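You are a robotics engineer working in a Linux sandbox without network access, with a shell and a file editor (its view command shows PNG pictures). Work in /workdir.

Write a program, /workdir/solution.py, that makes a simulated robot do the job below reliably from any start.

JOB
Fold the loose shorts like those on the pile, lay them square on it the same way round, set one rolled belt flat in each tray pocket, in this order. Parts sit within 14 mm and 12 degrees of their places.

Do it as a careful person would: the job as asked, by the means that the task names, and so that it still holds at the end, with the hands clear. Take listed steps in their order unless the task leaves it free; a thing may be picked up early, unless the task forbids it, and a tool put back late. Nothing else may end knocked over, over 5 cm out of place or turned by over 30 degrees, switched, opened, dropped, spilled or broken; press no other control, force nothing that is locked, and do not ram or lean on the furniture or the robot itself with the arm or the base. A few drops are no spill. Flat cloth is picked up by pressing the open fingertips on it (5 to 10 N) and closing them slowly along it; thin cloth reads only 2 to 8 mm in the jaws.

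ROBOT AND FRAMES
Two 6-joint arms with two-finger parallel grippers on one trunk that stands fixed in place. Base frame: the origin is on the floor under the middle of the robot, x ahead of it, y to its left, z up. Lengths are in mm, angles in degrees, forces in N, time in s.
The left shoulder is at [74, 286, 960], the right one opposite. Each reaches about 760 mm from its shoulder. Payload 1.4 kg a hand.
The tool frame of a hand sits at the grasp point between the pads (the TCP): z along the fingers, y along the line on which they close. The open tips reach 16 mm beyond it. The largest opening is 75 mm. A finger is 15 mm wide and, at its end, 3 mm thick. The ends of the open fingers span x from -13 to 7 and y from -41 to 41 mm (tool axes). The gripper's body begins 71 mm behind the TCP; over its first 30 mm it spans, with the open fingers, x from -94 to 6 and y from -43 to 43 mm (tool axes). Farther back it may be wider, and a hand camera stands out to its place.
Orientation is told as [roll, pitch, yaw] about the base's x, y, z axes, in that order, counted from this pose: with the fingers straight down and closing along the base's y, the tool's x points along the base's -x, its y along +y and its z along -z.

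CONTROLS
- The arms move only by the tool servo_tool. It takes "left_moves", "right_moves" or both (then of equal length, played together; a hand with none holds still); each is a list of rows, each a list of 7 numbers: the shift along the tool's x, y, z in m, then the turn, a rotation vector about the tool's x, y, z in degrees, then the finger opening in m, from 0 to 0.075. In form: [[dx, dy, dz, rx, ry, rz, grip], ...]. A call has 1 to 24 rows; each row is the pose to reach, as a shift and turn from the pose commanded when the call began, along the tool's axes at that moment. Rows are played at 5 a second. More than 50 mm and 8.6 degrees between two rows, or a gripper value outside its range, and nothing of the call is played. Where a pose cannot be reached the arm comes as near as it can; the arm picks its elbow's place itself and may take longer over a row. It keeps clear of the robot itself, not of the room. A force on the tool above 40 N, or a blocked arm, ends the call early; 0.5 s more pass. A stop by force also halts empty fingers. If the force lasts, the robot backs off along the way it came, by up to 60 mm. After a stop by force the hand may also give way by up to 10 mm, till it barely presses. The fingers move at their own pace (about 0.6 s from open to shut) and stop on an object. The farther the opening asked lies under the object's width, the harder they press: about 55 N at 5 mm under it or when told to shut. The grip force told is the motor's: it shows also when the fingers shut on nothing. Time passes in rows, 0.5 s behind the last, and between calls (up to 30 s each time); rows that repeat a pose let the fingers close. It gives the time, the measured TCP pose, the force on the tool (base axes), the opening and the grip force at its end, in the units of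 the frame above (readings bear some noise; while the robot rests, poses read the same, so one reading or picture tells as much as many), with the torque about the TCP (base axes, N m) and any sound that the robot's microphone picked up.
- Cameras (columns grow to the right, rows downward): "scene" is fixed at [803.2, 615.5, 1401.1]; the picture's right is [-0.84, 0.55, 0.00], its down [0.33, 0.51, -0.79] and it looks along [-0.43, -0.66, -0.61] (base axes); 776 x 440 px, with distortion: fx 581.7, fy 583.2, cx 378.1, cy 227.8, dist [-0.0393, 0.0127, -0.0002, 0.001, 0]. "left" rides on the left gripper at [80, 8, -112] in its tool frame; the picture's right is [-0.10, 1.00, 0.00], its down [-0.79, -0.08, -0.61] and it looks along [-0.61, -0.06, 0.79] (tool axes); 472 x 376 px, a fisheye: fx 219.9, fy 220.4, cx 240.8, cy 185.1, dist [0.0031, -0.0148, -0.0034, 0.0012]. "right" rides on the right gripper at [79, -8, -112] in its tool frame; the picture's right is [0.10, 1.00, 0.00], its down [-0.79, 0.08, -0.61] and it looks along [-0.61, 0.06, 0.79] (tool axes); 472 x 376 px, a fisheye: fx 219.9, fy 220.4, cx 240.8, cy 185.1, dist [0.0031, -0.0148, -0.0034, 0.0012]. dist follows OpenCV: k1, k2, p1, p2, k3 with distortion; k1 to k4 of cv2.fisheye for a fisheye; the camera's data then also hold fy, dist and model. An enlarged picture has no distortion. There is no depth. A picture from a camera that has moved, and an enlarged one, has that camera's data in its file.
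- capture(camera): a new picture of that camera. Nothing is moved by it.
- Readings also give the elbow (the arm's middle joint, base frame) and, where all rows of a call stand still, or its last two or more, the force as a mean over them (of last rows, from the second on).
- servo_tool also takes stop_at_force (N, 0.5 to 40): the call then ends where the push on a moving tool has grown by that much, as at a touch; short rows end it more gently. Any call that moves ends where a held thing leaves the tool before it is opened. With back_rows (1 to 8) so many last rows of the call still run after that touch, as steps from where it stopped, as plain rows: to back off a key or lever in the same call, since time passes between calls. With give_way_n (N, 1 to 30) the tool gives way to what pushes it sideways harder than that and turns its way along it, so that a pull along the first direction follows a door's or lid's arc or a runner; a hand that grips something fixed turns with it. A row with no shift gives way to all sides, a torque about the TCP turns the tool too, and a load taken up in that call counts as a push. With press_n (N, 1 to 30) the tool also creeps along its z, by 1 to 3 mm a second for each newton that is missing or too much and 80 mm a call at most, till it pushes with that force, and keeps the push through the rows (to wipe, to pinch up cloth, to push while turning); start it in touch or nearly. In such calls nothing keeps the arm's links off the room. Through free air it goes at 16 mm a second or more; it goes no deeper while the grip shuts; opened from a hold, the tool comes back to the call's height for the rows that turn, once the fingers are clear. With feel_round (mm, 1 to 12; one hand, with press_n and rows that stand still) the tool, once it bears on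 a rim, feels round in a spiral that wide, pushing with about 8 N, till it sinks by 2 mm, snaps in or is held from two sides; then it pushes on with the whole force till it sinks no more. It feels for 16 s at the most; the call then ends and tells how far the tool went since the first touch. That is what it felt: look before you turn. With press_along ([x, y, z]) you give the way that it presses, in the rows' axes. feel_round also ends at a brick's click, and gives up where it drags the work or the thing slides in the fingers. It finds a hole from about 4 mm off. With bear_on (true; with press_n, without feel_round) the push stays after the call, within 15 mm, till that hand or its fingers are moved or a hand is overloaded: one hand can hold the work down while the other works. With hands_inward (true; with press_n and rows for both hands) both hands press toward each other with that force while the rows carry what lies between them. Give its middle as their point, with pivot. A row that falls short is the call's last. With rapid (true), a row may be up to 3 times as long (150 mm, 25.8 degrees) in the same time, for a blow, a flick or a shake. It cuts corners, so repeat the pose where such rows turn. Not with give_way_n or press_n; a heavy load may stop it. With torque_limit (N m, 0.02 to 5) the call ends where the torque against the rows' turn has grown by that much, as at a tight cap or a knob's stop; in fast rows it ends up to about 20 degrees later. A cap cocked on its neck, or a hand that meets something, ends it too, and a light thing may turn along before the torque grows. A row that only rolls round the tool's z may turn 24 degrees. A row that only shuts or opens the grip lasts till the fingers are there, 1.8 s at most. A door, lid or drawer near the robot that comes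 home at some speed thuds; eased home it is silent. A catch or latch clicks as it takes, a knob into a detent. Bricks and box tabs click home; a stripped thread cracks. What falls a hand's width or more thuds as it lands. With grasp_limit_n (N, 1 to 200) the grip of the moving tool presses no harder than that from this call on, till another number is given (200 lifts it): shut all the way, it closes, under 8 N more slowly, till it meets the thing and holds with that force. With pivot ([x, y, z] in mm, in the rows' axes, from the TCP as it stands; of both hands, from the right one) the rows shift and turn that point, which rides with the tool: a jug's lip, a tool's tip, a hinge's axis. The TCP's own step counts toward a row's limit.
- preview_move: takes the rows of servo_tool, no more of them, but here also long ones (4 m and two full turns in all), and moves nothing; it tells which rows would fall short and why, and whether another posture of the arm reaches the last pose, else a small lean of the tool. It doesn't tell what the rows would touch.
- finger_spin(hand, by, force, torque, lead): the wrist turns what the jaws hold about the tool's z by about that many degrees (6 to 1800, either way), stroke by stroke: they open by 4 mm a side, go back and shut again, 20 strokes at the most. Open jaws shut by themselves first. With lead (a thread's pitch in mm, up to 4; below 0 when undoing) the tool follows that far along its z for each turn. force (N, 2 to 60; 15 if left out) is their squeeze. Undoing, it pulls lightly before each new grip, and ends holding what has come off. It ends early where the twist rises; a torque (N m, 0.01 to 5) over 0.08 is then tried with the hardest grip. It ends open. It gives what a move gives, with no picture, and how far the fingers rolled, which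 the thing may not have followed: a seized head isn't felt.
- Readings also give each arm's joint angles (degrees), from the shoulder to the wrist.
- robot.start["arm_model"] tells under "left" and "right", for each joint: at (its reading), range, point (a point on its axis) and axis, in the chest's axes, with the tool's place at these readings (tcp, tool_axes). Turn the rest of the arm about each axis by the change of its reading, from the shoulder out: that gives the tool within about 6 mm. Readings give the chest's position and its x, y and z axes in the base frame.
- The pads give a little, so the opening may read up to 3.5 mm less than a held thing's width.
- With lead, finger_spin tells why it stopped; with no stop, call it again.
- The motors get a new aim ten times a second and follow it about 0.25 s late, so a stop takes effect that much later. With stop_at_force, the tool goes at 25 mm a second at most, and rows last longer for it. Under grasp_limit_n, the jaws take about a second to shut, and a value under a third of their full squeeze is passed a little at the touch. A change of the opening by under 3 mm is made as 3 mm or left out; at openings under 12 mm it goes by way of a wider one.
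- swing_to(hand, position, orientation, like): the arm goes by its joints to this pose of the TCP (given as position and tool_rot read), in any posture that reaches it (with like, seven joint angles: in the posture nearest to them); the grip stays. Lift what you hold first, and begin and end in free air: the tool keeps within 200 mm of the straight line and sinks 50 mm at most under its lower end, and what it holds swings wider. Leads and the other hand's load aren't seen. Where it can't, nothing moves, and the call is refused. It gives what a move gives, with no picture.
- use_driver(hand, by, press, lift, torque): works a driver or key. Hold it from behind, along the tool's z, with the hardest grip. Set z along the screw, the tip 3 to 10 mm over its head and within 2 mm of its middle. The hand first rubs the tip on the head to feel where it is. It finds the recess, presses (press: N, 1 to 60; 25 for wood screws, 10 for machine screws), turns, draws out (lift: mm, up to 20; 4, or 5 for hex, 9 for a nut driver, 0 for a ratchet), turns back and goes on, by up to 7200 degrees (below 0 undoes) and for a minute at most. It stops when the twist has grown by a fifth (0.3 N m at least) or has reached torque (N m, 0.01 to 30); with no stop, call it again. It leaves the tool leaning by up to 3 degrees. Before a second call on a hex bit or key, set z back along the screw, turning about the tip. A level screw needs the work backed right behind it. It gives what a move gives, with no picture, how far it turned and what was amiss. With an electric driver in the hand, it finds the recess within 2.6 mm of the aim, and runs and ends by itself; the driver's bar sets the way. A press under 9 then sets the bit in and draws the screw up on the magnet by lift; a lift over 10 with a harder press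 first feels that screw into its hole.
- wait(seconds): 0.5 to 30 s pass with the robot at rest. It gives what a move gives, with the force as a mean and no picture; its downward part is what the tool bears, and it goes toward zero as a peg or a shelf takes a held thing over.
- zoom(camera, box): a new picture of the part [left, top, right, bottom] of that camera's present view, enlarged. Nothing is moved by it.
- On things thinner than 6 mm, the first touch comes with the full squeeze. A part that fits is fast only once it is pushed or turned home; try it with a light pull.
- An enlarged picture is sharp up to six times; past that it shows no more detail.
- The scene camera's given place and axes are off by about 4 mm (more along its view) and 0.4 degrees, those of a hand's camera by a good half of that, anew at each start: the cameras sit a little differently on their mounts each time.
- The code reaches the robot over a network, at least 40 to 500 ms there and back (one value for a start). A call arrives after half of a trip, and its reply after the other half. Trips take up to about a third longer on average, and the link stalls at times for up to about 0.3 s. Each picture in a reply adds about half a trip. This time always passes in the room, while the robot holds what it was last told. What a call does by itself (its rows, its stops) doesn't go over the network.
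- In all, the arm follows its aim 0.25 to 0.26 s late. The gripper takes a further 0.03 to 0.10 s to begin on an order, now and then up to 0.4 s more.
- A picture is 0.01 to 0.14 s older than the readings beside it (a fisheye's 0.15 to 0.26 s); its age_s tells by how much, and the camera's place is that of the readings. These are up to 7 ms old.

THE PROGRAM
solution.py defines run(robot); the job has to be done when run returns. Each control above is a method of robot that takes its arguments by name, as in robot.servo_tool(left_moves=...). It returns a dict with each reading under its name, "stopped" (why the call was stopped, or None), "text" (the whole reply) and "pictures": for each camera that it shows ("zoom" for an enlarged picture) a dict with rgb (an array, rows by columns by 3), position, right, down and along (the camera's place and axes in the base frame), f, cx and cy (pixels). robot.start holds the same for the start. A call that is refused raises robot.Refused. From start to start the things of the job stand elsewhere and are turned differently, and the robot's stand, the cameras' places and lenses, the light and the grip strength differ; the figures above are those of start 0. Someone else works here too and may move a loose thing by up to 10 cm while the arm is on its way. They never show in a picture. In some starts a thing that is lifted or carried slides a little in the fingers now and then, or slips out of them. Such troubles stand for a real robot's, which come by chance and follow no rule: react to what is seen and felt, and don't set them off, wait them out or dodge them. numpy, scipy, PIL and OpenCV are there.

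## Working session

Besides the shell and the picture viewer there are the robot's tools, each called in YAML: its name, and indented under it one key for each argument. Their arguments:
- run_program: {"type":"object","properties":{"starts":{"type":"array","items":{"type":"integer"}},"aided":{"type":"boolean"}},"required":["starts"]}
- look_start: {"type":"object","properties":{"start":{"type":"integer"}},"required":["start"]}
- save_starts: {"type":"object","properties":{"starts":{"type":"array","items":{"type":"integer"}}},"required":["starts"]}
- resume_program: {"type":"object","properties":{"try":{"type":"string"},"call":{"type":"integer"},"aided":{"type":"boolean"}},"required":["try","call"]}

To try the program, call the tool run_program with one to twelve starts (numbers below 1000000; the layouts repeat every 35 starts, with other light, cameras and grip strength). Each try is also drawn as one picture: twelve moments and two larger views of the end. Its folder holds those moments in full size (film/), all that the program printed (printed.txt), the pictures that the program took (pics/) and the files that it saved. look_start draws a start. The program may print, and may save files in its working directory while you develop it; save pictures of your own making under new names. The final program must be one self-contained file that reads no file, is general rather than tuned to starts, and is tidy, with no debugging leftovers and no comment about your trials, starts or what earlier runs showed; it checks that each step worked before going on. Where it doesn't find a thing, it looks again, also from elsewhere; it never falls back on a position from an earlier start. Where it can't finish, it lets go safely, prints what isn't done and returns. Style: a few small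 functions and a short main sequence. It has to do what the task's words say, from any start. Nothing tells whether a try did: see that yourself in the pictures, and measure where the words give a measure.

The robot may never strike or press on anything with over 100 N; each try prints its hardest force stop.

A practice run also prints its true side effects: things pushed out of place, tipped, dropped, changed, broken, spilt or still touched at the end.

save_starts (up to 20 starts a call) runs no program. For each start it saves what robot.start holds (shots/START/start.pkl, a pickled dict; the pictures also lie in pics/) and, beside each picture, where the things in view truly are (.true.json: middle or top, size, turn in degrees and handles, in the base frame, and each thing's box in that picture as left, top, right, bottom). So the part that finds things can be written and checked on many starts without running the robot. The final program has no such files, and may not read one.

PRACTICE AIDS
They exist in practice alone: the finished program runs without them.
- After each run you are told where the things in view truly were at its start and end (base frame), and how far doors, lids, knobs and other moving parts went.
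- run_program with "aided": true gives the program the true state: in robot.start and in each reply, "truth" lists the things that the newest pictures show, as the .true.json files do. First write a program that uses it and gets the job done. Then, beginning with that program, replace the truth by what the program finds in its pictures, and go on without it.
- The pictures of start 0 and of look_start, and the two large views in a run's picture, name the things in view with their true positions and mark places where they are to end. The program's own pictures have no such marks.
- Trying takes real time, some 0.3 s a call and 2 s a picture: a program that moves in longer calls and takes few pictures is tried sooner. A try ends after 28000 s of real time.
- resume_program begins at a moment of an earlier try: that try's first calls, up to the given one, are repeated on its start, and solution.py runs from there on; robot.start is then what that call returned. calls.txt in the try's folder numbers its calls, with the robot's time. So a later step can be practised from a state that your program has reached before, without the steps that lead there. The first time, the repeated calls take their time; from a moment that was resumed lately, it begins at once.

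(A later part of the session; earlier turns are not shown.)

```bash
cd /workdir; cat src/b_things.py src/c_parts.py
```

```text
# ---------------------------------------------------------------- belts and tray in pictures

BELT_TOP = TABLE + 36
TRAY_BOX = np.array([[x, y, z] for x in (-75, 75) for y in (-75, 75) for z in (TABLE, TABLE + 22)])
COMPASS = np.array([way(a)[:2] for a in range(0, 360, 10)])


class Grid:
    """A map of part of the table: rows run along x, columns along y."""

    def __init__(self, x_range, y_range, cell):
        self.origin, self.cell = np.array([x_range[0], y_range[0]], float), cell
        self.x, self.y = np.meshgrid(np.arange(*x_range, cell), np.arange(*y_range, cell), indexing='ij')

    def sample(self, view, z):
        """The view's colours on a level plane, and where it sees that plane."""
        pixels = view.pixels(np.dstack([self.x, self.y, 0 * self.x + z])).astype(np.float32)
        maps = [cv2.remap(plane.astype(np.float32), pixels, None, cv2.INTER_LINEAR) for plane in view.colours()]
        steep = np.hypot(self.x - view.eye[0], self.y - view.eye[1]) < 2.6 * (view.eye[2] - z)
        return (*maps, view.clear(pixels) & steep)

    def points(self, cells):
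        """Table coordinates of (column, row) cells."""
        return np.asarray(cells, float)[..., ::-1] * self.cell + self.origin

    def cells(self, points):
        return np.round((np.asarray(points)[..., :2] - self.origin) / self.cell)[..., ::-1].astype(np.int32)

    def fill(self, polygon):
        return cv2.fillPoly(np.zeros(self.x.shape, np.uint8), [self.cells(polygon)], 1) > 0

    def clearance(self, free):
        return cv2.distanceTransform(np.pad(free, 1).astype(np.uint8), cv2.DIST_L2, 5)[1:-1, 1:-1] * self.cell


BENCH = Grid((100, 1000), (-900, 1200), 2.0)


def outlines(mask, least=0):
    found = cv2.findContours(mask.astype(np.uint8), cv2.RETR_EXTERNAL, cv2.CHAIN_APPROX_NONE)[0]
    return [contour[:, 0] for contour in found if cv2.contourArea(contour) >= least]


def disc(radius):
    x, y = np.ogrid[-int(radius):int(radius) + 1, -int(radius):int(radius) + 1]
    return (np.hypot(x, y) <= radius + 0.3).astype(np.uint8)


def closed(mask, radius):
    return cv2.morphologyEx(mask.astype(np.uint8), cv2.MORPH_CLOSE, disc(radius)) > 0


def opened(mask, radius):
    return cv2.morphologyEx(mask.astype(np.uint8), cv2.MORPH_OPEN, disc(radius)) > 0


def ring_mean(plane, inner, outer):
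    x, y = np.ogrid[-outer:outer + 1, -outer:outer + 1]
    ring = ((np.hypot(x, y) >= inner) & (np.hypot(x, y) <= outer)).astype(np.float32)
    return cv2.filter2D(plane.astype(np.float32), -1, ring / ring.sum())


def find_belts(view, top=BELT_TOP):
    """The tops of the belts that lie flat: olive rings round a dark hole."""
    light, red, yellow, seen = BENCH.sample(view, top)
    olive = (red < -0.07) & (yellow - red > 0.04) & (light < -0.15) & seen
    hole = ring_mean(light, 6, 10) - ring_mean(light, 0, 3)
    share = ring_mean(olive, 5, 10)
    scores = np.where((share > 0.8) & (ring_mean(olive, 17, 19) < 0.5) & (hole > 0.15), hole + 4 * share, 0)
    tops = []
    while scores.max() > 0:
        peak = np.unravel_index(scores.argmax(), scores.shape)
        near = tuple(slice(max(0, i - 4), i + 5) for i in peak)
        weights = np.maximum(hole[near] - hole[near].max() / 2, 0)
        tops.append(at([np.average(grid[near], weights=weights) for grid in (BENCH.x, BENCH.y)], top))
        scores[np.hypot(BENCH.x - tops[-1][0], BENCH.y - tops[-1][1]) < 45] = 0
    return tops


def fit_tray(view, outline):
    """Middle and heading of a tray whose silhouette is the outline, or None."""
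    level = TRAY_BOX[:, 2].mean()
    seen = view.on_plane(outline, level)[:, :2]
    middle, size, angle = cv2.minAreaRect(seen.astype(np.float32))
    if min(size) < 110 or max(size) > 280:
        return None

    def misses(x):
        rays = TRAY_BOX @ turn('z', x[2]).T * [x[3], x[3], 1] + at(x, 0) - view.eye
        cast = view.eye + rays * (level - view.eye[2]) / rays[:, 2:]
        hidden = (cast[:, :2] @ COMPASS.T).max(0) - (seen @ COMPASS.T).max(0)
        return np.r_[np.where(hidden > 0, 2 * np.log1p(abs(hidden) / 2), hidden), 60 * (x[3] - 1)]

    fit = least_squares(misses, [*middle, angle, 1], x_scale=[1, 1, 1, 0.01], loss='soft_l1', max_nfev=25)
    good = abs(fit.x[3] - 1) < 0.18 and np.percentile(abs(fit.fun), 70) < 3.5
    return (at(fit.x, level), fit.x[2]) if good and 100 < fit.x[0] < 950 else None


def find_trays(view):
    """The tray as [(middle, heading)] if the picture shows it whole."""
    _, red, yellow = view.colours()
    hulls = [cv2.convexHull(outline)[:, 0] for outline in outlines(closed((red > 0.2) & (yellow > -0.05), 2), 200)]
    fits = [fit_tray(view, hull) for hull in hulls if view.clear(hull).all() and view.rays(hull)[:, 2].max() < -0.3]
    return [fit for fit in fits if fit]


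def gather(points, radius):
    """Middles of the clusters of points, the fullest first."""
    points, middles = np.array(points).reshape(-1, 3), []
    while len(points):
        near = np.linalg.norm(points[:, None] - points, axis=2) < radius
        middles.append(np.median(points[near[near.sum(1).argmax()]], axis=0))
        points = points[np.linalg.norm(points - middles[-1], axis=1) > max(radius, 40)]
    return middles


# ---------------------------------------------------------------- calibration

POSTURES = [(-39, -20, 150, -8, 47, -86), (-16, -15, 99, 31, 84, -83), (22, 7, 122, -4, 96, -76),
            (31, 3, 90, 72, 110, -47), (-8, 49, 44, 81, 82, -105), (-27, 29, 76, 79, 87, 7),
            (14, 47, 51, 54, 111, 38), (28, 0, 106, 54, 131, 75), (7, -2, 148, -28, 110, 100),
            (6, 2, 103, 70, 88, 86), (-41, 13, 78, 58, 42, 53)]
ARM_SPREAD = [0.6, 0.8, 0.8, 2.5, 2.5, 2.5, 0.001, 0.05, 0.05, 0.15, 0.3, 0.3, 2.5, 2, 2.5]
SPREADS = np.array(2 * ARM_SPREAD + 2 * [0.25, 0.25, 0.25, 2, 2, 2] + [0.3, 0.3, 0.3, 4, 4, 6])


def set_errors(rig, scores):
    """Share out the errors, given in units of their spreads. Straight ahead, an arm is read almost truly."""
    rig.scores, values = scores, scores * SPREADS
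    for hand, own in zip(rig.hands, values[:30].reshape(2, 15)):
        ahead = np.array([0, 25, 75, 80, 90, 0])
        moved = hand.forward(ahead + own[:6])[0] - hand.forward(ahead)[0]
        hand.errors = np.r_[own[:12], own[12:] - moved[:3, 3]]
    rig.mounts = dict(zip(('left', 'right', 'scene'), values[30:].reshape(3, 6)))


def sightings(views, marks, gate):
    """(view, index of the mark, ray in the camera's axes) for each belt or tray seen near a mark."""
    for view, points in views:
        for point in points:
            index = np.linalg.norm(marks - point, axis=1).argmin()
            if np.linalg.norm(marks[index] - point) < gate:
                ray = (point - view.eye) @ view.axes
                yield view, index, ray / np.linalg.norm(ray)


def robust_fit(misses, x, weights, scale):
    """Gauss-Newton on rows of misses, heeding outliers less; weights hold x near zero."""
    for _ in range(3):
        miss = misses(x)
        slopes = np.stack([(misses(x + 1e-3 * unit) - miss) / 1e-3 for unit in np.eye(len(x))], -1)
        step = np.zeros(len(x))
        for _ in range(15):
            trust = 1 / (1 + ((miss + slopes @ step) ** 2).sum(1) / scale ** 2)
            normal = np.einsum('n,nki,nkj->ij', trust, slopes, slopes, optimize=True) + np.diag(weights)
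            step = -np.linalg.solve(normal, np.einsum('n,nki,nk->i', trust, slopes, miss) + weights * x)
        x = x + step
    return x


def adjust(rig, marks, seen, scale):
    """Fit the errors of the arms and cameras, and the marks, to the sightings."""
    groups = []
    for hand in (*rig.hands, None):
        own = [(view.told, view.q, index, ray) for view, index, ray in seen if view.hand is hand]
        groups += [(hand, *map(np.array, zip(*own)))] if own else []

    def misses(x):
        set_errors(rig, x[:48])
        places, parts = marks + x[48:].reshape(-1, 2) @ np.eye(2, 3), []
        for hand, told, q, index, rays in groups:
            mount = rig.mounts[hand.name if hand else 'scene']
            poses = told @ frame(mount[3:], spin(mount[:3]))
            poses = hand.correction(q) @ poses if hand else poses
            local = ((places[index] - poses[:, :3, 3])[:, None] @ poses[:, :3, :3])[:, 0]
            parts.append((local / np.linalg.norm(local, axis=1)[:, None] - rays) / 0.003)
        return np.vstack(parts)

    loose = np.zeros(2 * len(marks))
    x = robust_fit(misses, np.r_[rig.scores, loose], np.r_[np.ones(48), loose + 1e-5], scale)
    set_errors(rig, x[:48])
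    return marks + x[48:].reshape(-1, 2) @ np.eye(2, 3)


def fit_views(rig, views, passes):
    """Adjust in passes of (gate, scale); gives the belts' places."""
    for gate, scale in passes:
        belts = [find_belts(view) for view in views]
        trays = [[middle for middle, _ in find_trays(view)] for view in views]
        trusted = 1 if gate > 40 and len(belts[0]) >= 3 else len(views)
        marks = np.array(gather(sum(belts[:trusted], []), gate / 2)[:4] + gather(sum(trays, []), gate)[:1])
        if len(marks) < 3:
            raise Trouble('the belts and the tray were not found')
        seen = list(sightings(zip(views, map(list.__add__, belts, trays)), marks, gate))
        marks = adjust(rig, marks, seen, scale)
        for view in views:
            view.correct()
    return [mark for mark in marks if mark[2] == BELT_TOP]


def tour(rig, hand, middle):
    """Pictures of the things from many postures of one arm."""
    facing = np.clip(hand.bearing(middle), -50, 50) * hand.axes[0, 2]
    views = [rig.look(hand) for posture in POSTURES if rig.swing(hand, np.add(posture, [facing, 0, 0, 0, 0, 0]))]
    rig.rest(hand)
    return views
# ---------------------------------------------------------------- the table

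CORNERS = np.array([[1, 1, 0], [1, -1, 0], [-1, -1, 0], [-1, 1, 0]])
SEAM = np.array([[30, 215], [-100, 245], [-180, 278], [-330, 325], [-480, 325]])  # from the waist's middle, with room
REACHES = (655, 690)  # from an arm's base to a belt: with ease, and at most


class World:
    """What is known of the table and the things on it."""
    edge = free = None  # the x of the table's near edge; where on BENCH it is free
    belts = tray = home = None  # the belts' tops; the tray's (middle, heading) now and at first
    heap = pile = pile_area = pile_outline = None  # the loose shorts and the pile
    waist = spine = half = packet = tow = None  # what each step of the folding leaves for the next


def square(middle, heading, half):
    return at(middle) + half * CORNERS @ turn('z', heading).T


def distances(point):
    return np.hypot(BENCH.x - point[0], BENCH.y - point[1])


def cheapest(costs, allowed, z):
    best = np.unravel_index(np.where(allowed, costs, np.inf).argmin(), costs.shape)
    return np.array([BENCH.x[best], BENCH.y[best], z])


def aim(hand, point, distance):
    """A pose with the fingers pointing at the point, from as nearly above as the arm gets."""
    rotations = [tool(hand.bearing(point), tilt) for tilt in range(10, 70, 5)]
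    poses = [(point - distance * rotation[:, 2], rotation) for rotation in rotations]
    return next((pose for pose in poses if hand.shortfall(*pose) + hand.stretch(*pose) < 3), None) or aim(
        hand, at(hand.base + 0.9 * (point - hand.base), point[2]), distance)


def peek(rig, hand, point, distance=170):
    rig.move({hand: aim(hand, point, distance)}, hold=1)
    return rig.look(hand)


def search(rig, point, distances):
    """Views of a point from the right hand, then of the table from the scene camera and from the hand."""
    for distance in distances:
        yield peek(rig, rig.right, point, distance)
    rig.rest(*rig.hands)
    yield rig.look()
    for y in (-500, -300, -100, 100):
        yield peek(rig, rig.right, at((520, y)), 330)


def vote(views, z, test):
    """Where on a level plane most views, the nearer ones counting more, pass a colour test."""
    passed = total = 1e-30
    for view in views:
        *colours, seen = BENCH.sample(view, z)
        weight = seen * (1 if view.hand else 16) / np.hypot(distances(view.eye), view.eye[2] - z) ** 4
        passed, total = passed + weight * test(*colours), total + weight
    return (passed - 1e-30) / total


def is_wood(light, red, yellow):
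    return (red + yellow > -0.13) & (red < 0.09) & (abs(yellow) < 0.13) & (light > -0.6)


def is_cloth(light, red, yellow):
    """Clearly bluer than grey, or a paler sheen right beside that."""
    blue = -red - yellow
    typical = np.median(np.r_[blue[(blue > 0.52) & (light > -1.6)], 0.65])
    sure = opened((cv2.blur(blue, (3, 3)) > 0.75 * typical) & (yellow < -0.15), 2)
    return (cv2.dilate(sure.astype(np.uint8), disc(4)) > 0) & (blue > 0.45 * typical)


def sight_tray(views, near):
    """The tray's middle and heading; of its four like headings, the one nearest to near."""
    trays = [tray for view in views for tray in find_trays(view)]
    if not trays:
        return None
    middle = gather([place for place, _ in trays], 10)[0]
    turns = [heading for place, heading in trays if apart(place, middle) < 15]
    heading = np.degrees(np.angle(np.exp(4j * np.radians(turns)).sum())) / 4
    return middle, near + wrap(heading - near, 90)


def map_table(world, views):
    """Where the table is free, or will be once the belts, the tray and the heap are moved."""
    wood = vote(views, TABLE + 8, is_wood) > 0.6
    rows = wood[:, (BENCH.y[0] > -200) & (BENCH.y[0] < 500)].mean(1)
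    world.edge = BENCH.x[np.argmax(rows > 0.5), 0]
    cloth = opened(vote(views, TABLE + 8, is_cloth) > 0.3, 10)
    loose = BENCH.fill(square(*world.tray, 90)) | (BENCH.clearance(~cloth) < 40)
    for belt in world.belts:
        loose |= distances(belt) < 45
    taken = ~(wood | loose) & (BENCH.x > world.edge + 20)
    taken &= opened(taken, 4) | (BENCH.clearance(~loose) > 30)
    taken = cv2.morphologyEx(taken.astype(np.uint8), cv2.MORPH_CLOSE, np.ones((1, 101), np.uint8))
    world.free = ~closed(taken, 12) & (BENCH.x > world.edge + 20) & (BENCH.y > BENCH.y.min())


def survey(rig, world):
    """Calibrate the arms and cameras on the belts and the tray, and map the table."""
    rig.move({hand: (None, None, 0) for hand in rig.hands})
    rig.rest(*rig.hands)
    views = [rig.look()]
    things = find_belts(views[0]) + [middle for middle, _ in find_trays(views[0])]
    middle = np.median(things, axis=0) if things else at((500, 0))
    for hand in rig.hands[::-1]:
        views += tour(rig, hand, middle)
    for y in (middle[1] - 250, -650):
        place = np.array([400, y, 1080])
        rig.move({rig.right: (place, tool(rig.right.bearing(place), 0))})
        views.append(rig.look(rig.right))
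    world.belts = fit_views(rig, views, [(70, 8), (24, 3), (14, 1.5)])
    world.tray = world.home = sight_tray(views, 0)
    if len(world.belts) < 4 or not world.tray:
        raise Trouble('the four belts and the tray were not all found')
    map_table(world, views)


def filling_place(hand, world):
    """Where the tray can be filled: at home, or a straight push short of it. Gives the push too."""
    middle, heading = world.home
    pushes = sorted(heading + 90 * np.arange(-2, 3), key=lambda push: abs(wrap(push - hand.bearing(middle))))[:2]
    for reach, short, push in product(REACHES, [0, *range(20, 200, 5)], pushes):
        place = middle - short * way(push)
        if (max(map(hand.radius, square(place, heading, 36))) < reach + 12 * (short == 0)
                and (short == 0 or world.free[BENCH.fill(square(place, heading, 80))].all())):
            return place, push
    raise Trouble('the tray stands out of reach')


def tray_spot(hand, world, area):
    """Where the tray can wait beside the area, or None."""
    if not area[BENCH.fill(square(*world.tray, 78))].any():
        return world.tray
    room = cv2.erode((world.free & ~area).astype(np.uint8), np.ones((81, 81), np.uint8)) > 0
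    room &= (abs(BENCH.y - world.waist[1] + 350) < 150) & (distances(hand.base) < 715)
    if room.any():
        costs = distances(hand.base) - 5 * np.minimum(BENCH.clearance(room), 16)
        return cheapest(costs, room, TABLE), world.tray[1] - wrap(world.tray[1], 90)


def belt_spots(hand, world, barred, reach):
    """Where the belts in the barred part of the table can wait outside it, or None."""
    radii, room = distances(hand.base), BENCH.clearance(world.free)
    beside = BENCH.clearance(~barred)
    usable = (room > 50) & (beside > 30) & (radii > 280) & (radii < reach)
    places, spots = list(world.belts), {}
    for i in sorted(range(4), key=lambda i: hand.radius(places[i])):
        if beside[tuple(BENCH.cells(places[i])[::-1])] < 26:
            allowed = usable & np.all([distances(place) > 82 for place in places[:i] + places[i + 1:]], axis=0)
            if not allowed.any():
                return None
            places[i] = spots[i] = cheapest(radii - 0.4 * BENCH.y - 5 * np.minimum(room, 68), allowed, BELT_TOP)
    return spots


def lay_area(waist, margin=0):
    """The table that the spread shorts take up, with a margin on their right for the hand."""
    right = SEAM * [1, -1] - margin * np.outer([0.4, 0.6, 1, 1, 1], [0, 1])
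    return BENCH.fill(np.r_[SEAM, right[::-1]] + waist[:2])


def plan_table(hand, world):
    """Choose where the shorts are spread out. Gives the waiting places of the tray and the belts."""
    fixed = ~world.free & (BENCH.x > world.edge + 110)
    for y in range(int(np.clip(world.pile[1] - 470, 0, 120)), 201, 10):
        world.waist = at((690 + 0.075 * y, y))
        if (lay_area(world.waist, 30) & fixed & (BENCH.y < y)).sum() < 25:
            break
    trays = [world.home, (filling_place(hand, world)[0], world.home[1])]
    for margin, reach in product((45, 20, 0), REACHES):
        spot = tray_spot(hand, world, lay_area(world.waist, margin))
        if spot:
            barred = np.any([BENCH.fill(square(*tray, 92)) for tray in trays + [spot]], axis=0)
            barred |= lay_area(world.waist, margin + 20) | (BENCH.y > world.waist[1])
            spots = belt_spots(hand, world, barred, reach)
            if spots is not None:
                return spot, spots
    raise Trouble('there is no room to spread out the shorts')


# ---------------------------------------------------------------- handling the belts and the tray

def strain(hand, world, pose):
    """Zero for a pose in reach that keeps the hand off the robot's base and its camera off the things."""
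    camera, wrist = pose[0] + pose[1] @ CAMERA, pose[0] - 200 * pose[1][:, 2]
    crowded = camera[2] < TABLE + 58 and (any(apart(belt, camera) < 60 for belt in world.belts)
                                          or not world.free[distances(camera) < 35].all())
    return (max(0, hand.shortfall(*pose) - 2) + hand.stretch(pose[0] + 65 * UP, pose[1]) / 10
            + max(0, 205 - min(wrist[0], camera[0])) + max(0, TABLE + (58 if crowded else 20) - camera[2]))


def lower(rig, hand, pose, opening=None, fully=True):
    """Come down on a pose from straight above; fully, also by what the joints' friction holds back."""
    position, rotation = pose
    if not rig.move({hand: [(position + 65 * UP, rotation, opening), (position + 24 * UP, None)]}, hold=1):
        return False
    rig.settle(hand, within=1.5)
    arrived = rig.move({hand: pose}, rows=3, hold=1)
    above = hand.pose()[0][2] - position[2]
    if arrived and fully and above > 3:
        hand.trim[2] -= min(above, 10)
        return rig.move({hand: pose}, rows=2, hold=1)
    return arrived


def rise(rig, hand, height=65, opening=None):
    """Open or shut the fingers, then go straight up."""
    if opening is not None:
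        rig.move({hand: (None, None, opening)})
    risen = rig.move({hand: (hand.goal[0] + height * UP, None)}, rows=3)
    hand.trim = np.zeros(3)
    return risen


def sight_belt(rig, world, index):
    """Look for one belt from above its last known place, then from farther off."""
    others = world.belts[:index] + world.belts[index + 1:]
    for view in search(rig, world.belts[index], (170, 320)):
        found = [belt for belt in find_belts(view) if all(apart(belt, other) > 30 for other in others)]
        if found:
            return min(found, key=lambda belt: apart(belt, world.belts[index]))
    raise Trouble('a belt was lost from sight')


def belt_grip(hand, world, top, tilt):
    """(strain, pose) of the easiest grip on a flat belt at that tilt."""
    grips = []
    for swing in (0, -45, 45, -90, 90):
        heading = hand.bearing(top) + swing
        pose = tips_at(top + 5 * way(heading) - 15 * UP, tool(heading, tilt))
        grips.append((strain(hand, world, pose) + abs(swing) / 45, pose))
        if grips[0][0] == 0 or hand.radius(top) > 400:
            break
    return min(grips, key=lambda grip: grip[0])


def belt_poses(hand, world, start, goal):
    """Poses for taking a belt and setting it down, as like in tilt as can be."""
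    tilts = np.arange(0, 56, 5)
    picks, places = ([belt_grip(hand, world, top, tilt) for tilt in tilts] for top in (start, goal))
    costs = [[3 * (pick[0] + place[0]) for place in places] for pick in picks]
    costs += abs(tilts[:, None] - tilts) + 0.1 * abs(tilts - 30)
    i, j = np.unravel_index(costs.argmin(), costs.shape)
    return picks[i][1], places[j][1]


def carry_belt(rig, hand, world, index, goal):
    """One try at setting a belt down with its top at the goal."""
    pick, place = belt_poses(hand, world, world.belts[index], goal)
    held = lower(rig, hand, pick, 75) and rise(rig, hand, opening=0) and 46 < hand.width < 62
    if held:
        held = lower(rig, hand, place) and 46 < hand.width < 62
        world.belts[index] = goal if held else at(hand.pose()[0], BELT_TOP)
    rise(rig, hand, opening=63 if held and goal[2] > BELT_TOP else 75)
    if not held:
        rig.rest(hand)


def set_aside(rig, hand, world, index):
    """Carry a belt to free table that both hands reach easily."""
    room = BENCH.clearance(world.free & ~BENCH.fill(square(*world.tray, 90)))
    for other in world.belts:
        room = np.minimum(room, distances(other) - 30)
    reaches = np.maximum(distances(rig.left.base), distances(rig.right.base))
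    carry_belt(rig, hand, world, index, cheapest(reaches, (room > 70) & (BENCH.x > 400), BELT_TOP))


def over_tray(world, index):
    return abs((world.belts[index] - world.tray[0]) @ turn('z', world.tray[1]))[:2].max() < 85


def bring_belt(rig, world, index, goal):
    """Find a belt afresh and, unless it is at the goal, try once to carry it there. Tells whether it was."""
    for _ in range(3):
        known, world.belts[index] = world.belts[index], sight_belt(rig, world, index)
        if apart(world.belts[index], known) < 12:
            break
    if goal[2] == BELT_TOP and apart(world.belts[index], goal) < 12:
        return True
    if rig.right.radius(world.belts[index]) > REACHES[1]:
        rig.rest(rig.right)
        set_aside(rig, rig.left, world, index)
        rig.rest(rig.left)
    elif goal[2] > BELT_TOP and over_tray(world, index):  # it leans on a wall, and comes flat only on the table
        set_aside(rig, rig.right, world, index)
    else:
        carry_belt(rig, rig.right, world, index, goal)
    return False


def check_tray(rig, world):
    """Look for the tray till it is seen where it was last known. Gives that view."""
    for _ in range(4):
        looks = ((view, sight_tray([view], world.tray[1])) for view in search(rig, world.tray[0], (300, 380)))
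        view, tray = next((look for look in looks if look[1]), (None, None))
        if tray is None:
            break
        known, world.tray = world.tray, tray
        if apart(known[0], tray[0]) < 12:
            return view
    raise Trouble('the tray was lost from sight')


def tray_poses(hand, world, goal):
    """Poses for holding the tray by a wall or a divider, where it stands and at the goal."""
    options = []
    for quarter in range(0, 360, 90):
        if abs(wrap(world.tray[1] + quarter - hand.bearing(world.tray[0]))) < 70:
            for side, tilt in product((0, 73, -73), range(25, 56, 5)):
                poses = [tips_at(at(middle, TABLE + 9) + turn('z', heading + quarter) @ [-38, side, 0],
                                 tool(heading + quarter, tilt)) for middle, heading in (world.tray, goal)]
                options.append((sum(strain(hand, world, pose) for pose in poses) + abs(side) / 40 + tilt / 50, poses))
    return min(options, key=lambda option: option[0])[1]


def move_tray(rig, world, goal):
    """Carry the empty tray till it is seen at the goal."""
    hand = rig.right
    for _ in range(6):
        check_tray(rig, world)
        if apart(world.tray[0], goal[0]) < 8 and abs(world.tray[1] - goal[1]) < 5:
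            return
        pick, place = tray_poses(hand, world, goal)
        held = lower(rig, hand, pick, 34) and rise(rig, hand, opening=0) and hand.width > 0.5
        if held:
            held = lower(rig, hand, place)
            world.tray = at(goal[0] + hand.pose()[0] - place[0]), goal[1]
        rise(rig, hand, opening=30)
        if not held:
            rig.rest(hand)
    raise Trouble('the tray could not be moved')


def push_tray(rig, world, heading):
    """Slide the filled tray along the heading to its home, with the open fingers on its near wall."""
    hand, ends = rig.right, [world.tray[0] - 95 * way(heading), world.home[0] - 80 * way(heading)]
    options = [[tips_at(at(end, TABLE + 6), tool(heading, tilt)) for end in ends] for tilt in range(25, 56, 5)]
    start, end = min(options, key=lambda poses: sum(strain(hand, world, pose) for pose in poses))
    if lower(rig, hand, start, 75) and rig.move({hand: end}, step=10, hold=1):
        rig.settle(hand)
        rig.move({hand: (end[0] - 15 * way(heading), None)}, rows=2)
        world.tray = world.home
    rise(rig, hand)


def clear_table(rig, world):
    """Set the belts and the tray aside, to make room for the shorts."""
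    spot, spots = plan_table(rig.right, world)
    for index, goal in spots.items():
        if not any(bring_belt(rig, world, index, goal) for _ in range(6)):
            raise Trouble('a belt could not be set aside')
    if spot is not world.tray:
        move_tray(rig, world, spot)
    rig.rest(rig.right)


def check_pockets(rig, world):
    """Look at the tray. Gives its empty pockets and the indices of the belts that are in none."""
    found = find_belts(check_tray(rig, world), BELT_TOP + 4)
    pockets, axes = [at(pocket, BELT_TOP + 4) for pocket in square(*world.tray, 36)], turn('z', world.tray[1])
    seated = [pocket for pocket in pockets if any(abs((belt - pocket) @ axes).max() < 10 for belt in found)]
    gaps = np.reshape([apart(belt, pocket) for belt in world.belts for pocket in seated], (4, -1))
    matches = dict(zip(*linear_sum_assignment(gaps)))
    for index, pocket in matches.items():
        world.belts[index] = seated[pocket]
    return [pocket for pocket in pockets if not any(pocket is other for other in seated)], set(range(4)) - set(matches)


def raised_belts(rig, world):
    """The belts in the tray that stand higher than the others, as views from left and right show."""
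    hand, eyes, places = rig.right, [], []
    position, rotation = aim(hand, world.tray[0], 270)
    for side in (-1, 1):
        rig.move({hand: (position + 130 * side * rotation[:, 1] - 20 * way(hand.bearing(position)), rotation)}, hold=1)
        view = rig.look(hand)
        found = find_belts(view, BELT_TOP + 4)
        eyes.append(view.eye)
        places.append([next((top for top in found if apart(top, belt) < 25), np.nan * UP) for belt in world.belts])
    base = eyes[1] - eyes[0]
    heights = np.subtract(*places) @ base / (base @ base) * (eyes[0][2] - BELT_TOP)
    return np.flatnonzero(heights > np.sort(heights)[1] + 4.5).tolist()


def fill_tray(rig, world):
    """Bring the tray back and set a belt flat in each pocket, the far ones first."""
    hand = rig.right
    place, heading = filling_place(hand, world)
    move_tray(rig, world, (place, world.home[1]))
    for _ in range(16):
        empty, loose = check_pockets(rig, world)
        raised = [] if empty else raised_belts(rig, world)
        if empty:
            index = max(loose, key=lambda i: (over_tray(world, i), hand.radius(world.belts[i])))
            bring_belt(rig, world, index, max(empty, key=hand.radius))
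        elif raised:
            set_aside(rig, hand, world, raised[0])
        else:
            break
    else:
        raise Trouble('not every pocket has its belt')
    for _ in range(3):
        if (world.home[0] - world.tray[0]) @ way(heading) > 12:
            push_tray(rig, world, heading)
            check_tray(rig, world)
    rig.rest(hand)
```

```bash
cd /workdir; cat src/d_cloth.py
```

```text
# ---------------------------------------------------------------- cloth in pictures

SIGHT = np.array([-0.61, 0.0, 0.79])  # where a hand's camera looks, in the tool frame
WAIST = 364  # between the hands when they hold the waist's corners
PILE_TOP = TABLE + 32
SKEW = 9
TRIES = 3


def overlook(rig, hand, point, distance):
    """A picture of a point from as nearly straight above as the arm gets."""
    for tilt in range(0, 75, 5):
        rotation = tool(hand.bearing(point), tilt, 105 * hand.side)
        ray = spin(28 * np.cross(UP, rotation @ SIGHT) / np.hypot(*(rotation @ SIGHT)[:2])) @ rotation @ SIGHT
        pose = point - distance * ray - rotation @ CAMERA, rotation
        if hand.shortfall(*pose) < 3 and hand.stretch(*pose) < 7:
            break
    rig.move({hand: (hand.lifted(), None, 0)})
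    rig.swing(hand, hand.posture(*pose))
    rig.move({hand: pose})
    return rig.look(hand)


def pieces(mask):
    """Outlines of the pieces of cloth in a mask, from right to left."""
    count, labels = cv2.connectedComponents(opened(mask, 20).astype(np.uint8))
    gaps = np.array([BENCH.clearance(labels != i) for i in range(1, count)])
    masks = [mask & (gap == gaps.min(0)) & (gap < 60) for gap in gaps]
    found = [BENCH.points(outline) for own in masks for outline in outlines(own, 5000)]
    return sorted(found, key=lambda outline: outline[:, 1].mean())


def middle_of(outline):
    moments = cv2.moments(outline.astype(np.float32))
    return at(np.array([moments['m10'], moments['m01']]) / moments['m00'])


def corner(outline, heading):
    """The point of an outline that lies farthest along a heading."""
    return at(outline[(outline @ way(heading)[:2]).argmax()])


def other_corner(outline, tip):
    """The outermost corner on the right that lies a waist's width from the tip, or None."""
    before, after = (np.roll(outline, steps, axis=0) - outline for steps in (-10, 10))
    angles = (heading_of(after.T) - heading_of(before.T)) % 360
    outward = wrap(heading_of((outline - tip[:2]).T) - heading_of(middle_of(outline) - tip))
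    likely = (angles < 135) & (outline[:, 1] < tip[1] - 100) & (abs(apart(outline.T, tip) - WAIST + 15) < 45)
    return at(outline[likely][(angles - 5 * outward)[likely].argmin()]) if likely.any() else None


def rim(outline, point, heading):
    """Where the line from a point along a heading leaves the outline."""
    along, across = ((outline - point[:2]) @ turn('z', heading)[:2, :2]).T
    return at(point) + along[abs(across) < abs(across).min() + 5].max() * way(heading)


def crotch_of(outline):
    """The bottom of the outline's deepest notch."""
    cells = BENCH.cells(outline)
    notches = cv2.convexityDefects(cells, cv2.convexHull(cells, returnPoints=False))[:, 0]
    return at(outline[notches[notches[:, 3].argmax(), 2]])


def gap_at(outline, point, heading):
    """Middle and width of the gap between the legs at the point."""
    along, across = ((outline - point[:2]) @ turn('z', heading)[:2, :2]).T
    near = across[abs(along) < 4]
    left, right = near[near > 0].min(initial=100), near[near < 0].max(initial=-100)
    return at(point) + (left + right) / 2 * way(heading + 90), left - right


def outline_in(world, views, middle, z):
    """The outline of the cloth that the views show about the middle."""
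    mask = (vote(views, z, is_cloth) > 0.5) & (~world.pile_area | (apart(middle, world.pile) < 100))
    found = [BENCH.points(outline) for outline in outlines(mask, 1500)]
    if not found:
        raise Trouble('the shorts were lost from sight')
    return min(found, key=lambda outline: apart(middle_of(outline), middle))


def sight_shorts(rig, world, middle, z=TABLE + 4):
    """The outline of the shorts lying about the middle, seen from both hands."""
    rig.move({hand: (at((350, middle[1] + 190 * hand.side), 1010), tool(0, 5), 0) for hand in rig.hands}, hold=1)
    return outline_in(world, [rig.look(hand) for hand in rig.hands], middle, z)


def outline_below(rig, world, middle, z):
    """The outline of the cloth about the middle, seen from above by the left hand."""
    sideways = way(rig.left.bearing(middle) + 90)
    views = [overlook(rig, rig.left, at(middle + s * sideways, z), 350) for s in (-80, 80)]
    return outline_in(world, views, middle, z)


def find_loose_corner(rig, world):
    """The other corner of the waist, or None if it doesn't lie free on the right."""
    held = rig.left.pose()[0]
    rig.move({rig.right: (at(held + [-305, -220, 0], 1000), tool(0, 5), 0)}, hold=1)
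    return other_corner(outline_in(world, [rig.look(rig.right)], held - [300, 0, 0], TABLE + 5), held)


def find_cloth(rig, world):
    """Find the heap and, to its left, the pile."""
    rig.rest(*rig.hands)
    views = [rig.look()] + [peek(rig, rig.left, at((470, y)), 330) for y in (150, 480, 800)]
    found = pieces(vote(views, TABLE + 20, is_cloth) > 0.6)
    if len(found) < 2:
        raise Trouble('the shorts and the pile were not both found')
    world.heap, world.pile = middle_of(found[0]), middle_of(found[-1])
    world.pile_area = BENCH.clearance(~BENCH.fill(found[-1])) < 8


def peeping_corner(outline):
    """The tip of a flat corner that peeps out beside a flap on a heap's far side, and its seam's heading; or None."""
    cells, middle, corners = BENCH.cells(outline), middle_of(outline), []
    for *ends, bottom, depth in cv2.convexityDefects(cells, cv2.convexHull(cells, returnPoints=False))[:, 0]:
        flap, tip = sorted(outline[ends], key=lambda end: end[1])
        if depth * BENCH.cell / 256 > 9 and abs(heading_of(tip - middle[:2])) < 55 and apart(tip, outline[bottom]) < 30:
            corners.append((apart(tip, outline[bottom]), at(tip), (heading_of(flap - tip) + 196) % 360))
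    return min(corners, key=lambda found: found[0])[1:] if corners else None


def find_tab(rig, world):
    """The corner of the waist that shows in the heap, and the heading of its side seam."""
    rig.rest(rig.left)
    tabs = []
    for offset in ((100, 20, 0), (120, 45, 0), (120, -10, 0), (80, 40, 0), (140, 20, 0)):
        view = overlook(rig, rig.left, world.heap + offset, 300)
        tab = peeping_corner(outline_in(world, [view], world.heap, TABLE + 3))
        for other in tabs if tab else []:
            if apart(tab[0], other[0]) < 5:
                return (tab[0] + other[0]) / 2, (tab[1] + other[1]) / 2
        tabs += [tab] if tab else []
    raise Trouble('no corner of the waist shows')


# ---------------------------------------------------------------- handling cloth

def holds(hand, least=1, most=20):
    return least < hand.width < most


def check_hold(*hands):
    if not all(map(holds, hands)):
        raise Trouble('the shorts slipped out of the fingers')


def shut(rig, targets, **how):
    """Shut the fingers; cloth that shifts between them may end the first call early."""
    return rig.move(targets, **how) or rig.move(targets, **how)


def pinch(rig, hand, point, rotation, opening):
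    """Press the open fingertips on flat cloth and shut them slowly. Tells whether they hold it."""
    position, _ = tips_at(at(point, TABLE + 1), rotation)
    rig.move({hand: (position + 150 * UP, rotation, opening)}, load=0)
    lowered = lower(rig, hand, (position, rotation), fully=False)
    if lowered and rig.move({hand: (position - 4 * UP, None)}, rows=7, push=7):
        shut(rig, {hand: (None, None, 0)}, rows=7, hold=2, push=7)
    rig.move({hand: (position + 15 * UP, None)}, rows=4)
    hand.trim = np.zeros(3)
    return holds(hand)


def reaching(hand, point, heading):
    """The most upright tool, closing across the heading, that reaches a point on the table."""
    rotations = [tool(heading, tilt) for tilt in range(6, 48, 2)]
    beyond = point + 8 * way(hand.bearing(point))
    return next((rotation for rotation in rotations if hand.shortfall(*tips_at(beyond, rotation)) < 1), rotations[-1])


def leaning(hand, point, heading, least):
    """The pose at the point with jaws that close across the heading, leaned outward as far as the reach needs."""
    outward = way(hand.bearing(point))
    poses = [tips_at(point, spin(np.cross(outward, UP) * lean) @ tool(heading, 0)) for lean in range(least, 86, 5)]
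    return next((pose for pose in poses if hand.shortfall(pose[0] + 12 * outward, pose[1]) < 1), poses[-1])


def lean_on(heading, side, bank, tilt):
    """Jaws that close across the heading, banked toward its left (side 1) or right and tilted along it."""
    return turn('z', heading) @ turn('x', side * bank) @ tool(0, tilt)


def edge_poses(edges, inside, height, opening):
    """Targets with each hand's lower fingertip so far inside its edge, given as (point, rotation), and so high."""
    targets = {}
    for hand, (point, rotation) in edges.items():
        down = -np.sign(rotation[2, 1]) * rotation[:, 1]
        inward = -at(down, 0) / np.hypot(*down[:2])
        tip = TIP * rotation[:, 2] + (opening / 2 + 2) * down - 4 * abs(rotation[2, 0]) * UP
        targets[hand] = point + height * UP + inside * inward - tip, rotation, opening
    return targets


def feel_table(rig, hand, pose):
    """Press on downward from the pose till the table bears the fingertip; trim the hand to skim along there."""
    for below in (3, 8, 13, 18):
        rig.move({hand: (pose[0] - below * UP, None)}, rows=2, hold=1, push=3)
        borne = hand.pose()[0][2] - hand.goal[0][2]
        if borne > -2.5:
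            break
    hand.trim[2] += min(borne - below - 2.5, 3)
    rig.move({hand: pose}, rows=2)


def scoop(rig, edges, opening, depth, feeler=None):
    """Slide the lower fingers under the edges and grip. The feeler first finds the table's height by touch."""
    def poses(inside, height, width=opening):
        return edge_poses(edges, inside, height, width)

    if not (rig.move(poses(-22, 90), load=0) and rig.move(poses(-22, 25), hold=1)):
        return
    rig.settle(*edges)
    rig.move(poses(-22, 0), rows=5, hold=1)
    if feeler in edges:
        feel_table(rig, feeler, poses(-22, 0)[feeler])
    for height in (0, 3, 6):  # a fingertip that sticks on the table comes free higher up
        slid = rig.move(poses(depth, height), rows=3 if height else 8, hold=1)
        if slid and all(apart(hand.goal[0], hand.pose()[0]) < 12 for hand in edges):
            break
    shut(rig, poses(depth, 2.5, 0), rows=4, hold=2)
    rig.move(poses(depth - 10, 19, 0), rows=3)
    for hand in edges:
        hand.trim = np.zeros(3)


def withdraw(rig, edges, opening, depth):
    """Lay the edges down again and take the fingers out from under them."""
    rig.move(edge_poses(edges, depth - 8, 12, 0), rows=3)
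    rig.move(edge_poses(edges, depth - 8, 8, opening), rows=3, hold=1)
    rig.move(edge_poses(edges, -35, 15, opening), rows=4)
    rig.move(edge_poses(edges, -35, 130, opening))


# ---------------------------------------------------------------- spreading and folding

def take_corner(rig, world):
    """The left hand takes the heap by the corner of the waist that shows."""
    left = rig.left
    for _ in range(TRIES):
        tip, seam = find_tab(rig, world)
        point = tip + 10 * way(seam) + 7 * way(seam + 90)
        if pinch(rig, left, point, tool(seam - 90, left.tilt_for(point, 16) + 4), 36):
            break
    else:
        raise Trouble('the corner of the waist could not be pinched')
    rig.move({left: (at(tip, 850), tool(seam - 90, 40))}, step=25, load=1)


def draw_out(rig, world, roll=-60):
    """The left hand lifts the shorts till they fall open, and draws them along the table."""
    left, y = rig.left, np.clip(world.waist[1] + 100, 90, 170)

    def poses(stations):
        return {left: [(place, tool(-15, tilt, roll + more)) for place, tilt, more in stations]}

    end = np.array([700, y, 775])
    rig.move(poses([((520, (left.goal[0][1] + y) / 2, 1100), 70, 15), ((450, y, 1420), 105, 10)]), hold=2, load=3.5)
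    check_hold(left)
    rig.move(poses([((330, y, 1290), 85, 5), ((330, y, 1130), 55, 0)]), step=30, load=2.5)
    rig.move(poses([((520, y, 880), 40, 0), (end, left.tilt_for(end), 0)]), step=30, load=0.5)
    check_hold(left)


def catch_corner(rig, world):
    """The right hand pinches the other corner of the waist; if it is covered, the shorts are turned and drawn anew."""
    right = rig.right
    for roll in (-10, -100, 40, -60, -60):
        tip = find_loose_corner(rig, world)
        if tip is None:
            rig.rest(right)
            draw_out(rig, world, roll)
            continue
        edge = heading_of(rig.left.pose()[0] - tip)
        point = tip + 9 * way(edge) + 10 * way(edge + 95)
        if pinch(rig, right, point, tool(edge, right.tilt_for(point, 26) + 4), 36):
            return
        rise(rig, right, 120)
    raise Trouble('the second corner of the waist could not be pinched')


def lay_out(rig, world):
    """Both hands lift the shorts by the waist, draw them forward over the table's edge and let go."""
    far, y = world.waist[:2]

    def poses(hand, stations):
        path = []
        for x, z, tilt in stations:
            point = np.array([x, y + hand.side * WAIST / 2, z])
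            heading = np.clip(hand.bearing(point), -45, 55)
            rotations = [tool(heading, more, max(-90, heading - 90)) for more in range(tilt, 63, 2)]
            path.append((point, next((each for each in rotations if hand.stretch(point, each) < 10), rotations[-1])))
        return path

    back = [(430, 1000, 45), (300, 1225, 62), (215, 1215, 60)]
    forth = [(215, 1180, 57), (far - 260, 990, 35), (far - 30, 790, 35), (far, 762, 35)]
    rig.move({hand: poses(hand, back) for hand in rig.hands}, step=30, hold=3, load=1.8)
    rig.move({hand: poses(hand, forth) for hand in rig.hands}, step=30, hold=1, load=0)
    check_hold(*rig.hands)
    rig.move({hand: (None, None, 25) for hand in rig.hands}, hold=1)
    rig.move({hand: (hand.goal[0] + [5, -4 * hand.side, 90], None) for hand in rig.hands})


def find_spine(rig, world):
    """Where to pinch the waist's middle and the two inseams, a little right of the line between them."""
    outline = sight_shorts(rig, world, world.waist - [230, 0, 0])
    crotch, hips = crotch_of(outline), world.waist - [70, 0, 0]
    if cv2.contourArea(outline.astype(np.float32)) < 185000 or apart(crotch, world.waist - [257, 0, 0]) > 50:
        raise Trouble('the shorts do not lie flat')
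    middle = (rim(outline, hips, 90) + rim(outline, hips, -90)) / 2
    heading = heading_of(middle - crotch)
    gaps = [gap_at(outline, crotch - s * way(heading), heading) for s in range(30, 125, 5)]
    nearest = max(world.edge + 25, 325, middle[1] + 165)
    gap = [gaps[0][0], *(point for point, width in gaps if width < 58 and point[0] > nearest)][-1]
    heading = heading_of(middle - gap)
    rig.rest(rig.right)
    top = rim(outline_in(world, [overlook(rig, rig.left, hips, 300)], hips, TABLE + 4), middle, heading)
    rig.rest(rig.left)
    return top - 24 * way(heading) - 9 * way(heading + 90), gap, heading


def take_spine(rig, world):
    """The right hand draws the legs together and pinches both inseams; the left one pinches the waist's middle."""
    left, right = rig.hands
    top, gap, heading = find_spine(rig, world)
    rotation = reaching(right, gap, heading)
    pinch(rig, right, gap, rotation, 75)
    for _ in range(TRIES):
        rig.move({right: (None, None, 30)}, hold=1)
        if pinch(rig, right, gap - 7 * way(heading + 90), rotation, 72) and right.width > 2.5:
            break
    else:
        raise Trouble('the inseams could not be pinched')
    rig.move({right: leaning(right, at(gap, TABLE + 22), heading, 50)})
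    if not any(pinch(rig, left, top, reaching(left, top, heading), 65) for _ in range(TRIES)):
        raise Trouble('the waist could not be pinched')
    world.spine = top, gap


def fold_along(rig, world):
    """Lift the shorts by their middle line, so that the halves hang together, and draw them onto the table."""
    span, heading = apart(*world.spine) - 4, 18
    end = at((335 + span * way(heading)[0], world.waist[1] + 205), 0)

    def ends(stations):
        return [(end + top, end - span * way(heading) + gap) for top, gap in stations]

    def paths(pairs):
        left, right = [], []
        for top, gap in pairs:
            gap, along = top + (gap - top) * span / np.linalg.norm(gap - top), heading_of(top - gap)
            left.append(leaning(rig.left, top, along, 25))
            right.append(leaning(rig.right, gap, along, int(np.interp(rig.right.radius(gap), [250, 400], [20, 45]))))
        return {rig.left: left, rig.right: right}

    up = [((-20, -248, 1000), (0, -276, 980)), ((-45, -302, 1120), (-10, -366, 1050))]
    down = [((-45, -302, 1080), (-10, -366, 1000)), ((-35, -302, 1020), (-7, -250, 950)),
            ((-20, -295, 895), (-4, -185, 885)), ((-12, -185, 858), (-3, -110, 825)),
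            ((-5, -70, 778), (0, -40, 772)), ((0, 0, 758), (0, 0, 758))]
    up, down = paths([[at(point, 830) for point in world.spine]] + ends(up)), paths(ends(down))
    rig.move(up, step=30, hold=4, load=1.8)
    rig.move({hand: down[hand][:2] for hand in rig.hands}, step=25, hold=2, load=1)
    rig.move({hand: down[hand][2:] for hand in rig.hands}, step=25, hold=1, load=0)
    check_hold(*rig.hands)
    rig.move({hand: (None, None, 25) for hand in rig.hands}, hold=1)
    rig.move({hand: (hand.goal[0] + [0, 20 * hand.side, 165 + 35 * hand.side], None) for hand in rig.hands})
    world.half = at(end), heading


def take_middle(rig, world):
    """Both hands take the halved shorts by their edges, half way along. One that misses a layer reaches farther."""
    top, heading = world.half
    station = top - 110 * way(heading + 90) - 226 * way(heading)
    heading -= SKEW
    rig.rest(rig.right)
    outline = sight_shorts(rig, world, station, TABLE + 6)
    edges = {hand: (rim(outline, station, heading + 90 * hand.side) + hover * UP,
                    lean_on(heading - yaw, -hand.side, bank, 0))
             for hand, hover, yaw, bank in zip(rig.hands, (1, -1), (-6, 12), (54, 66))}
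    for depth, least, most in ((36, 3.3, 7), (41, 3.3, 7), (46, 2.4, 20), (46, 2.4, 20)):
        scoop(rig, edges, 45, depth, feeler=rig.right)
        limits = {rig.left: (least,), rig.right: (least, most)}  # an open edge that reads thick is only bunched up
        edges = {hand: edges[hand] for hand in edges if not holds(hand, *limits[hand])}
        if not edges:
            return
        withdraw(rig, edges, 45, depth)
    raise Trouble('the halved shorts could not be taken up')


def fold_across(rig, world):
    """Lift the halved shorts by their middle and lay them down again, the waist on top."""
    end = at((390, np.clip(world.pile[1] - 540, min(world.waist[1] - 30, 150), 150)), 0)
    breadth = apart(rig.left.goal[0], rig.right.goal[0]) - 3

    def poses(hand, stations):
        return [(end + [x, (breadth / 2 + out) * hand.side, z], lean_on(hand.side * yaw, -hand.side, bank, tilt))
                for x, out, z, bank, yaw, tilt in stations]

    up = [(100, 0, 900, 65, 15, 0), (230, 0, 1020, 75, 30, 0), (290, 0, 1030, 80, 35, 0)]
    down = [(280, 0, 990, 80, 35, 0), (230, 0, 950, 75, 25, 0), (75, 0, 800, 60, 5, 15),
            (35, 0, 775, 55, 0, 20), (0, 0, 770, 55, 0, 20)]
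    away = [(-5, 60, 795, 55, 0, 20), (-5, 80, 850, 55, 0, 20), (-5, 80, 930, 30, 0, 10)]
    rig.move({hand: (at(hand.goal[0], 880), None) for hand in rig.hands}, step=30, load=1)
    rig.move({hand: poses(hand, up) for hand in rig.hands}, step=30, hold=3, load=1.8)
    rig.move({hand: poses(hand, down) for hand in rig.hands}, step=25, hold=1, load=0)
    check_hold(*rig.hands)
    rig.move({hand: (None, None, 20) for hand in rig.hands}, hold=1)
    rig.move({hand: poses(hand, away) for hand in rig.hands})
    world.packet = at(end + [110, -15, 0])
```

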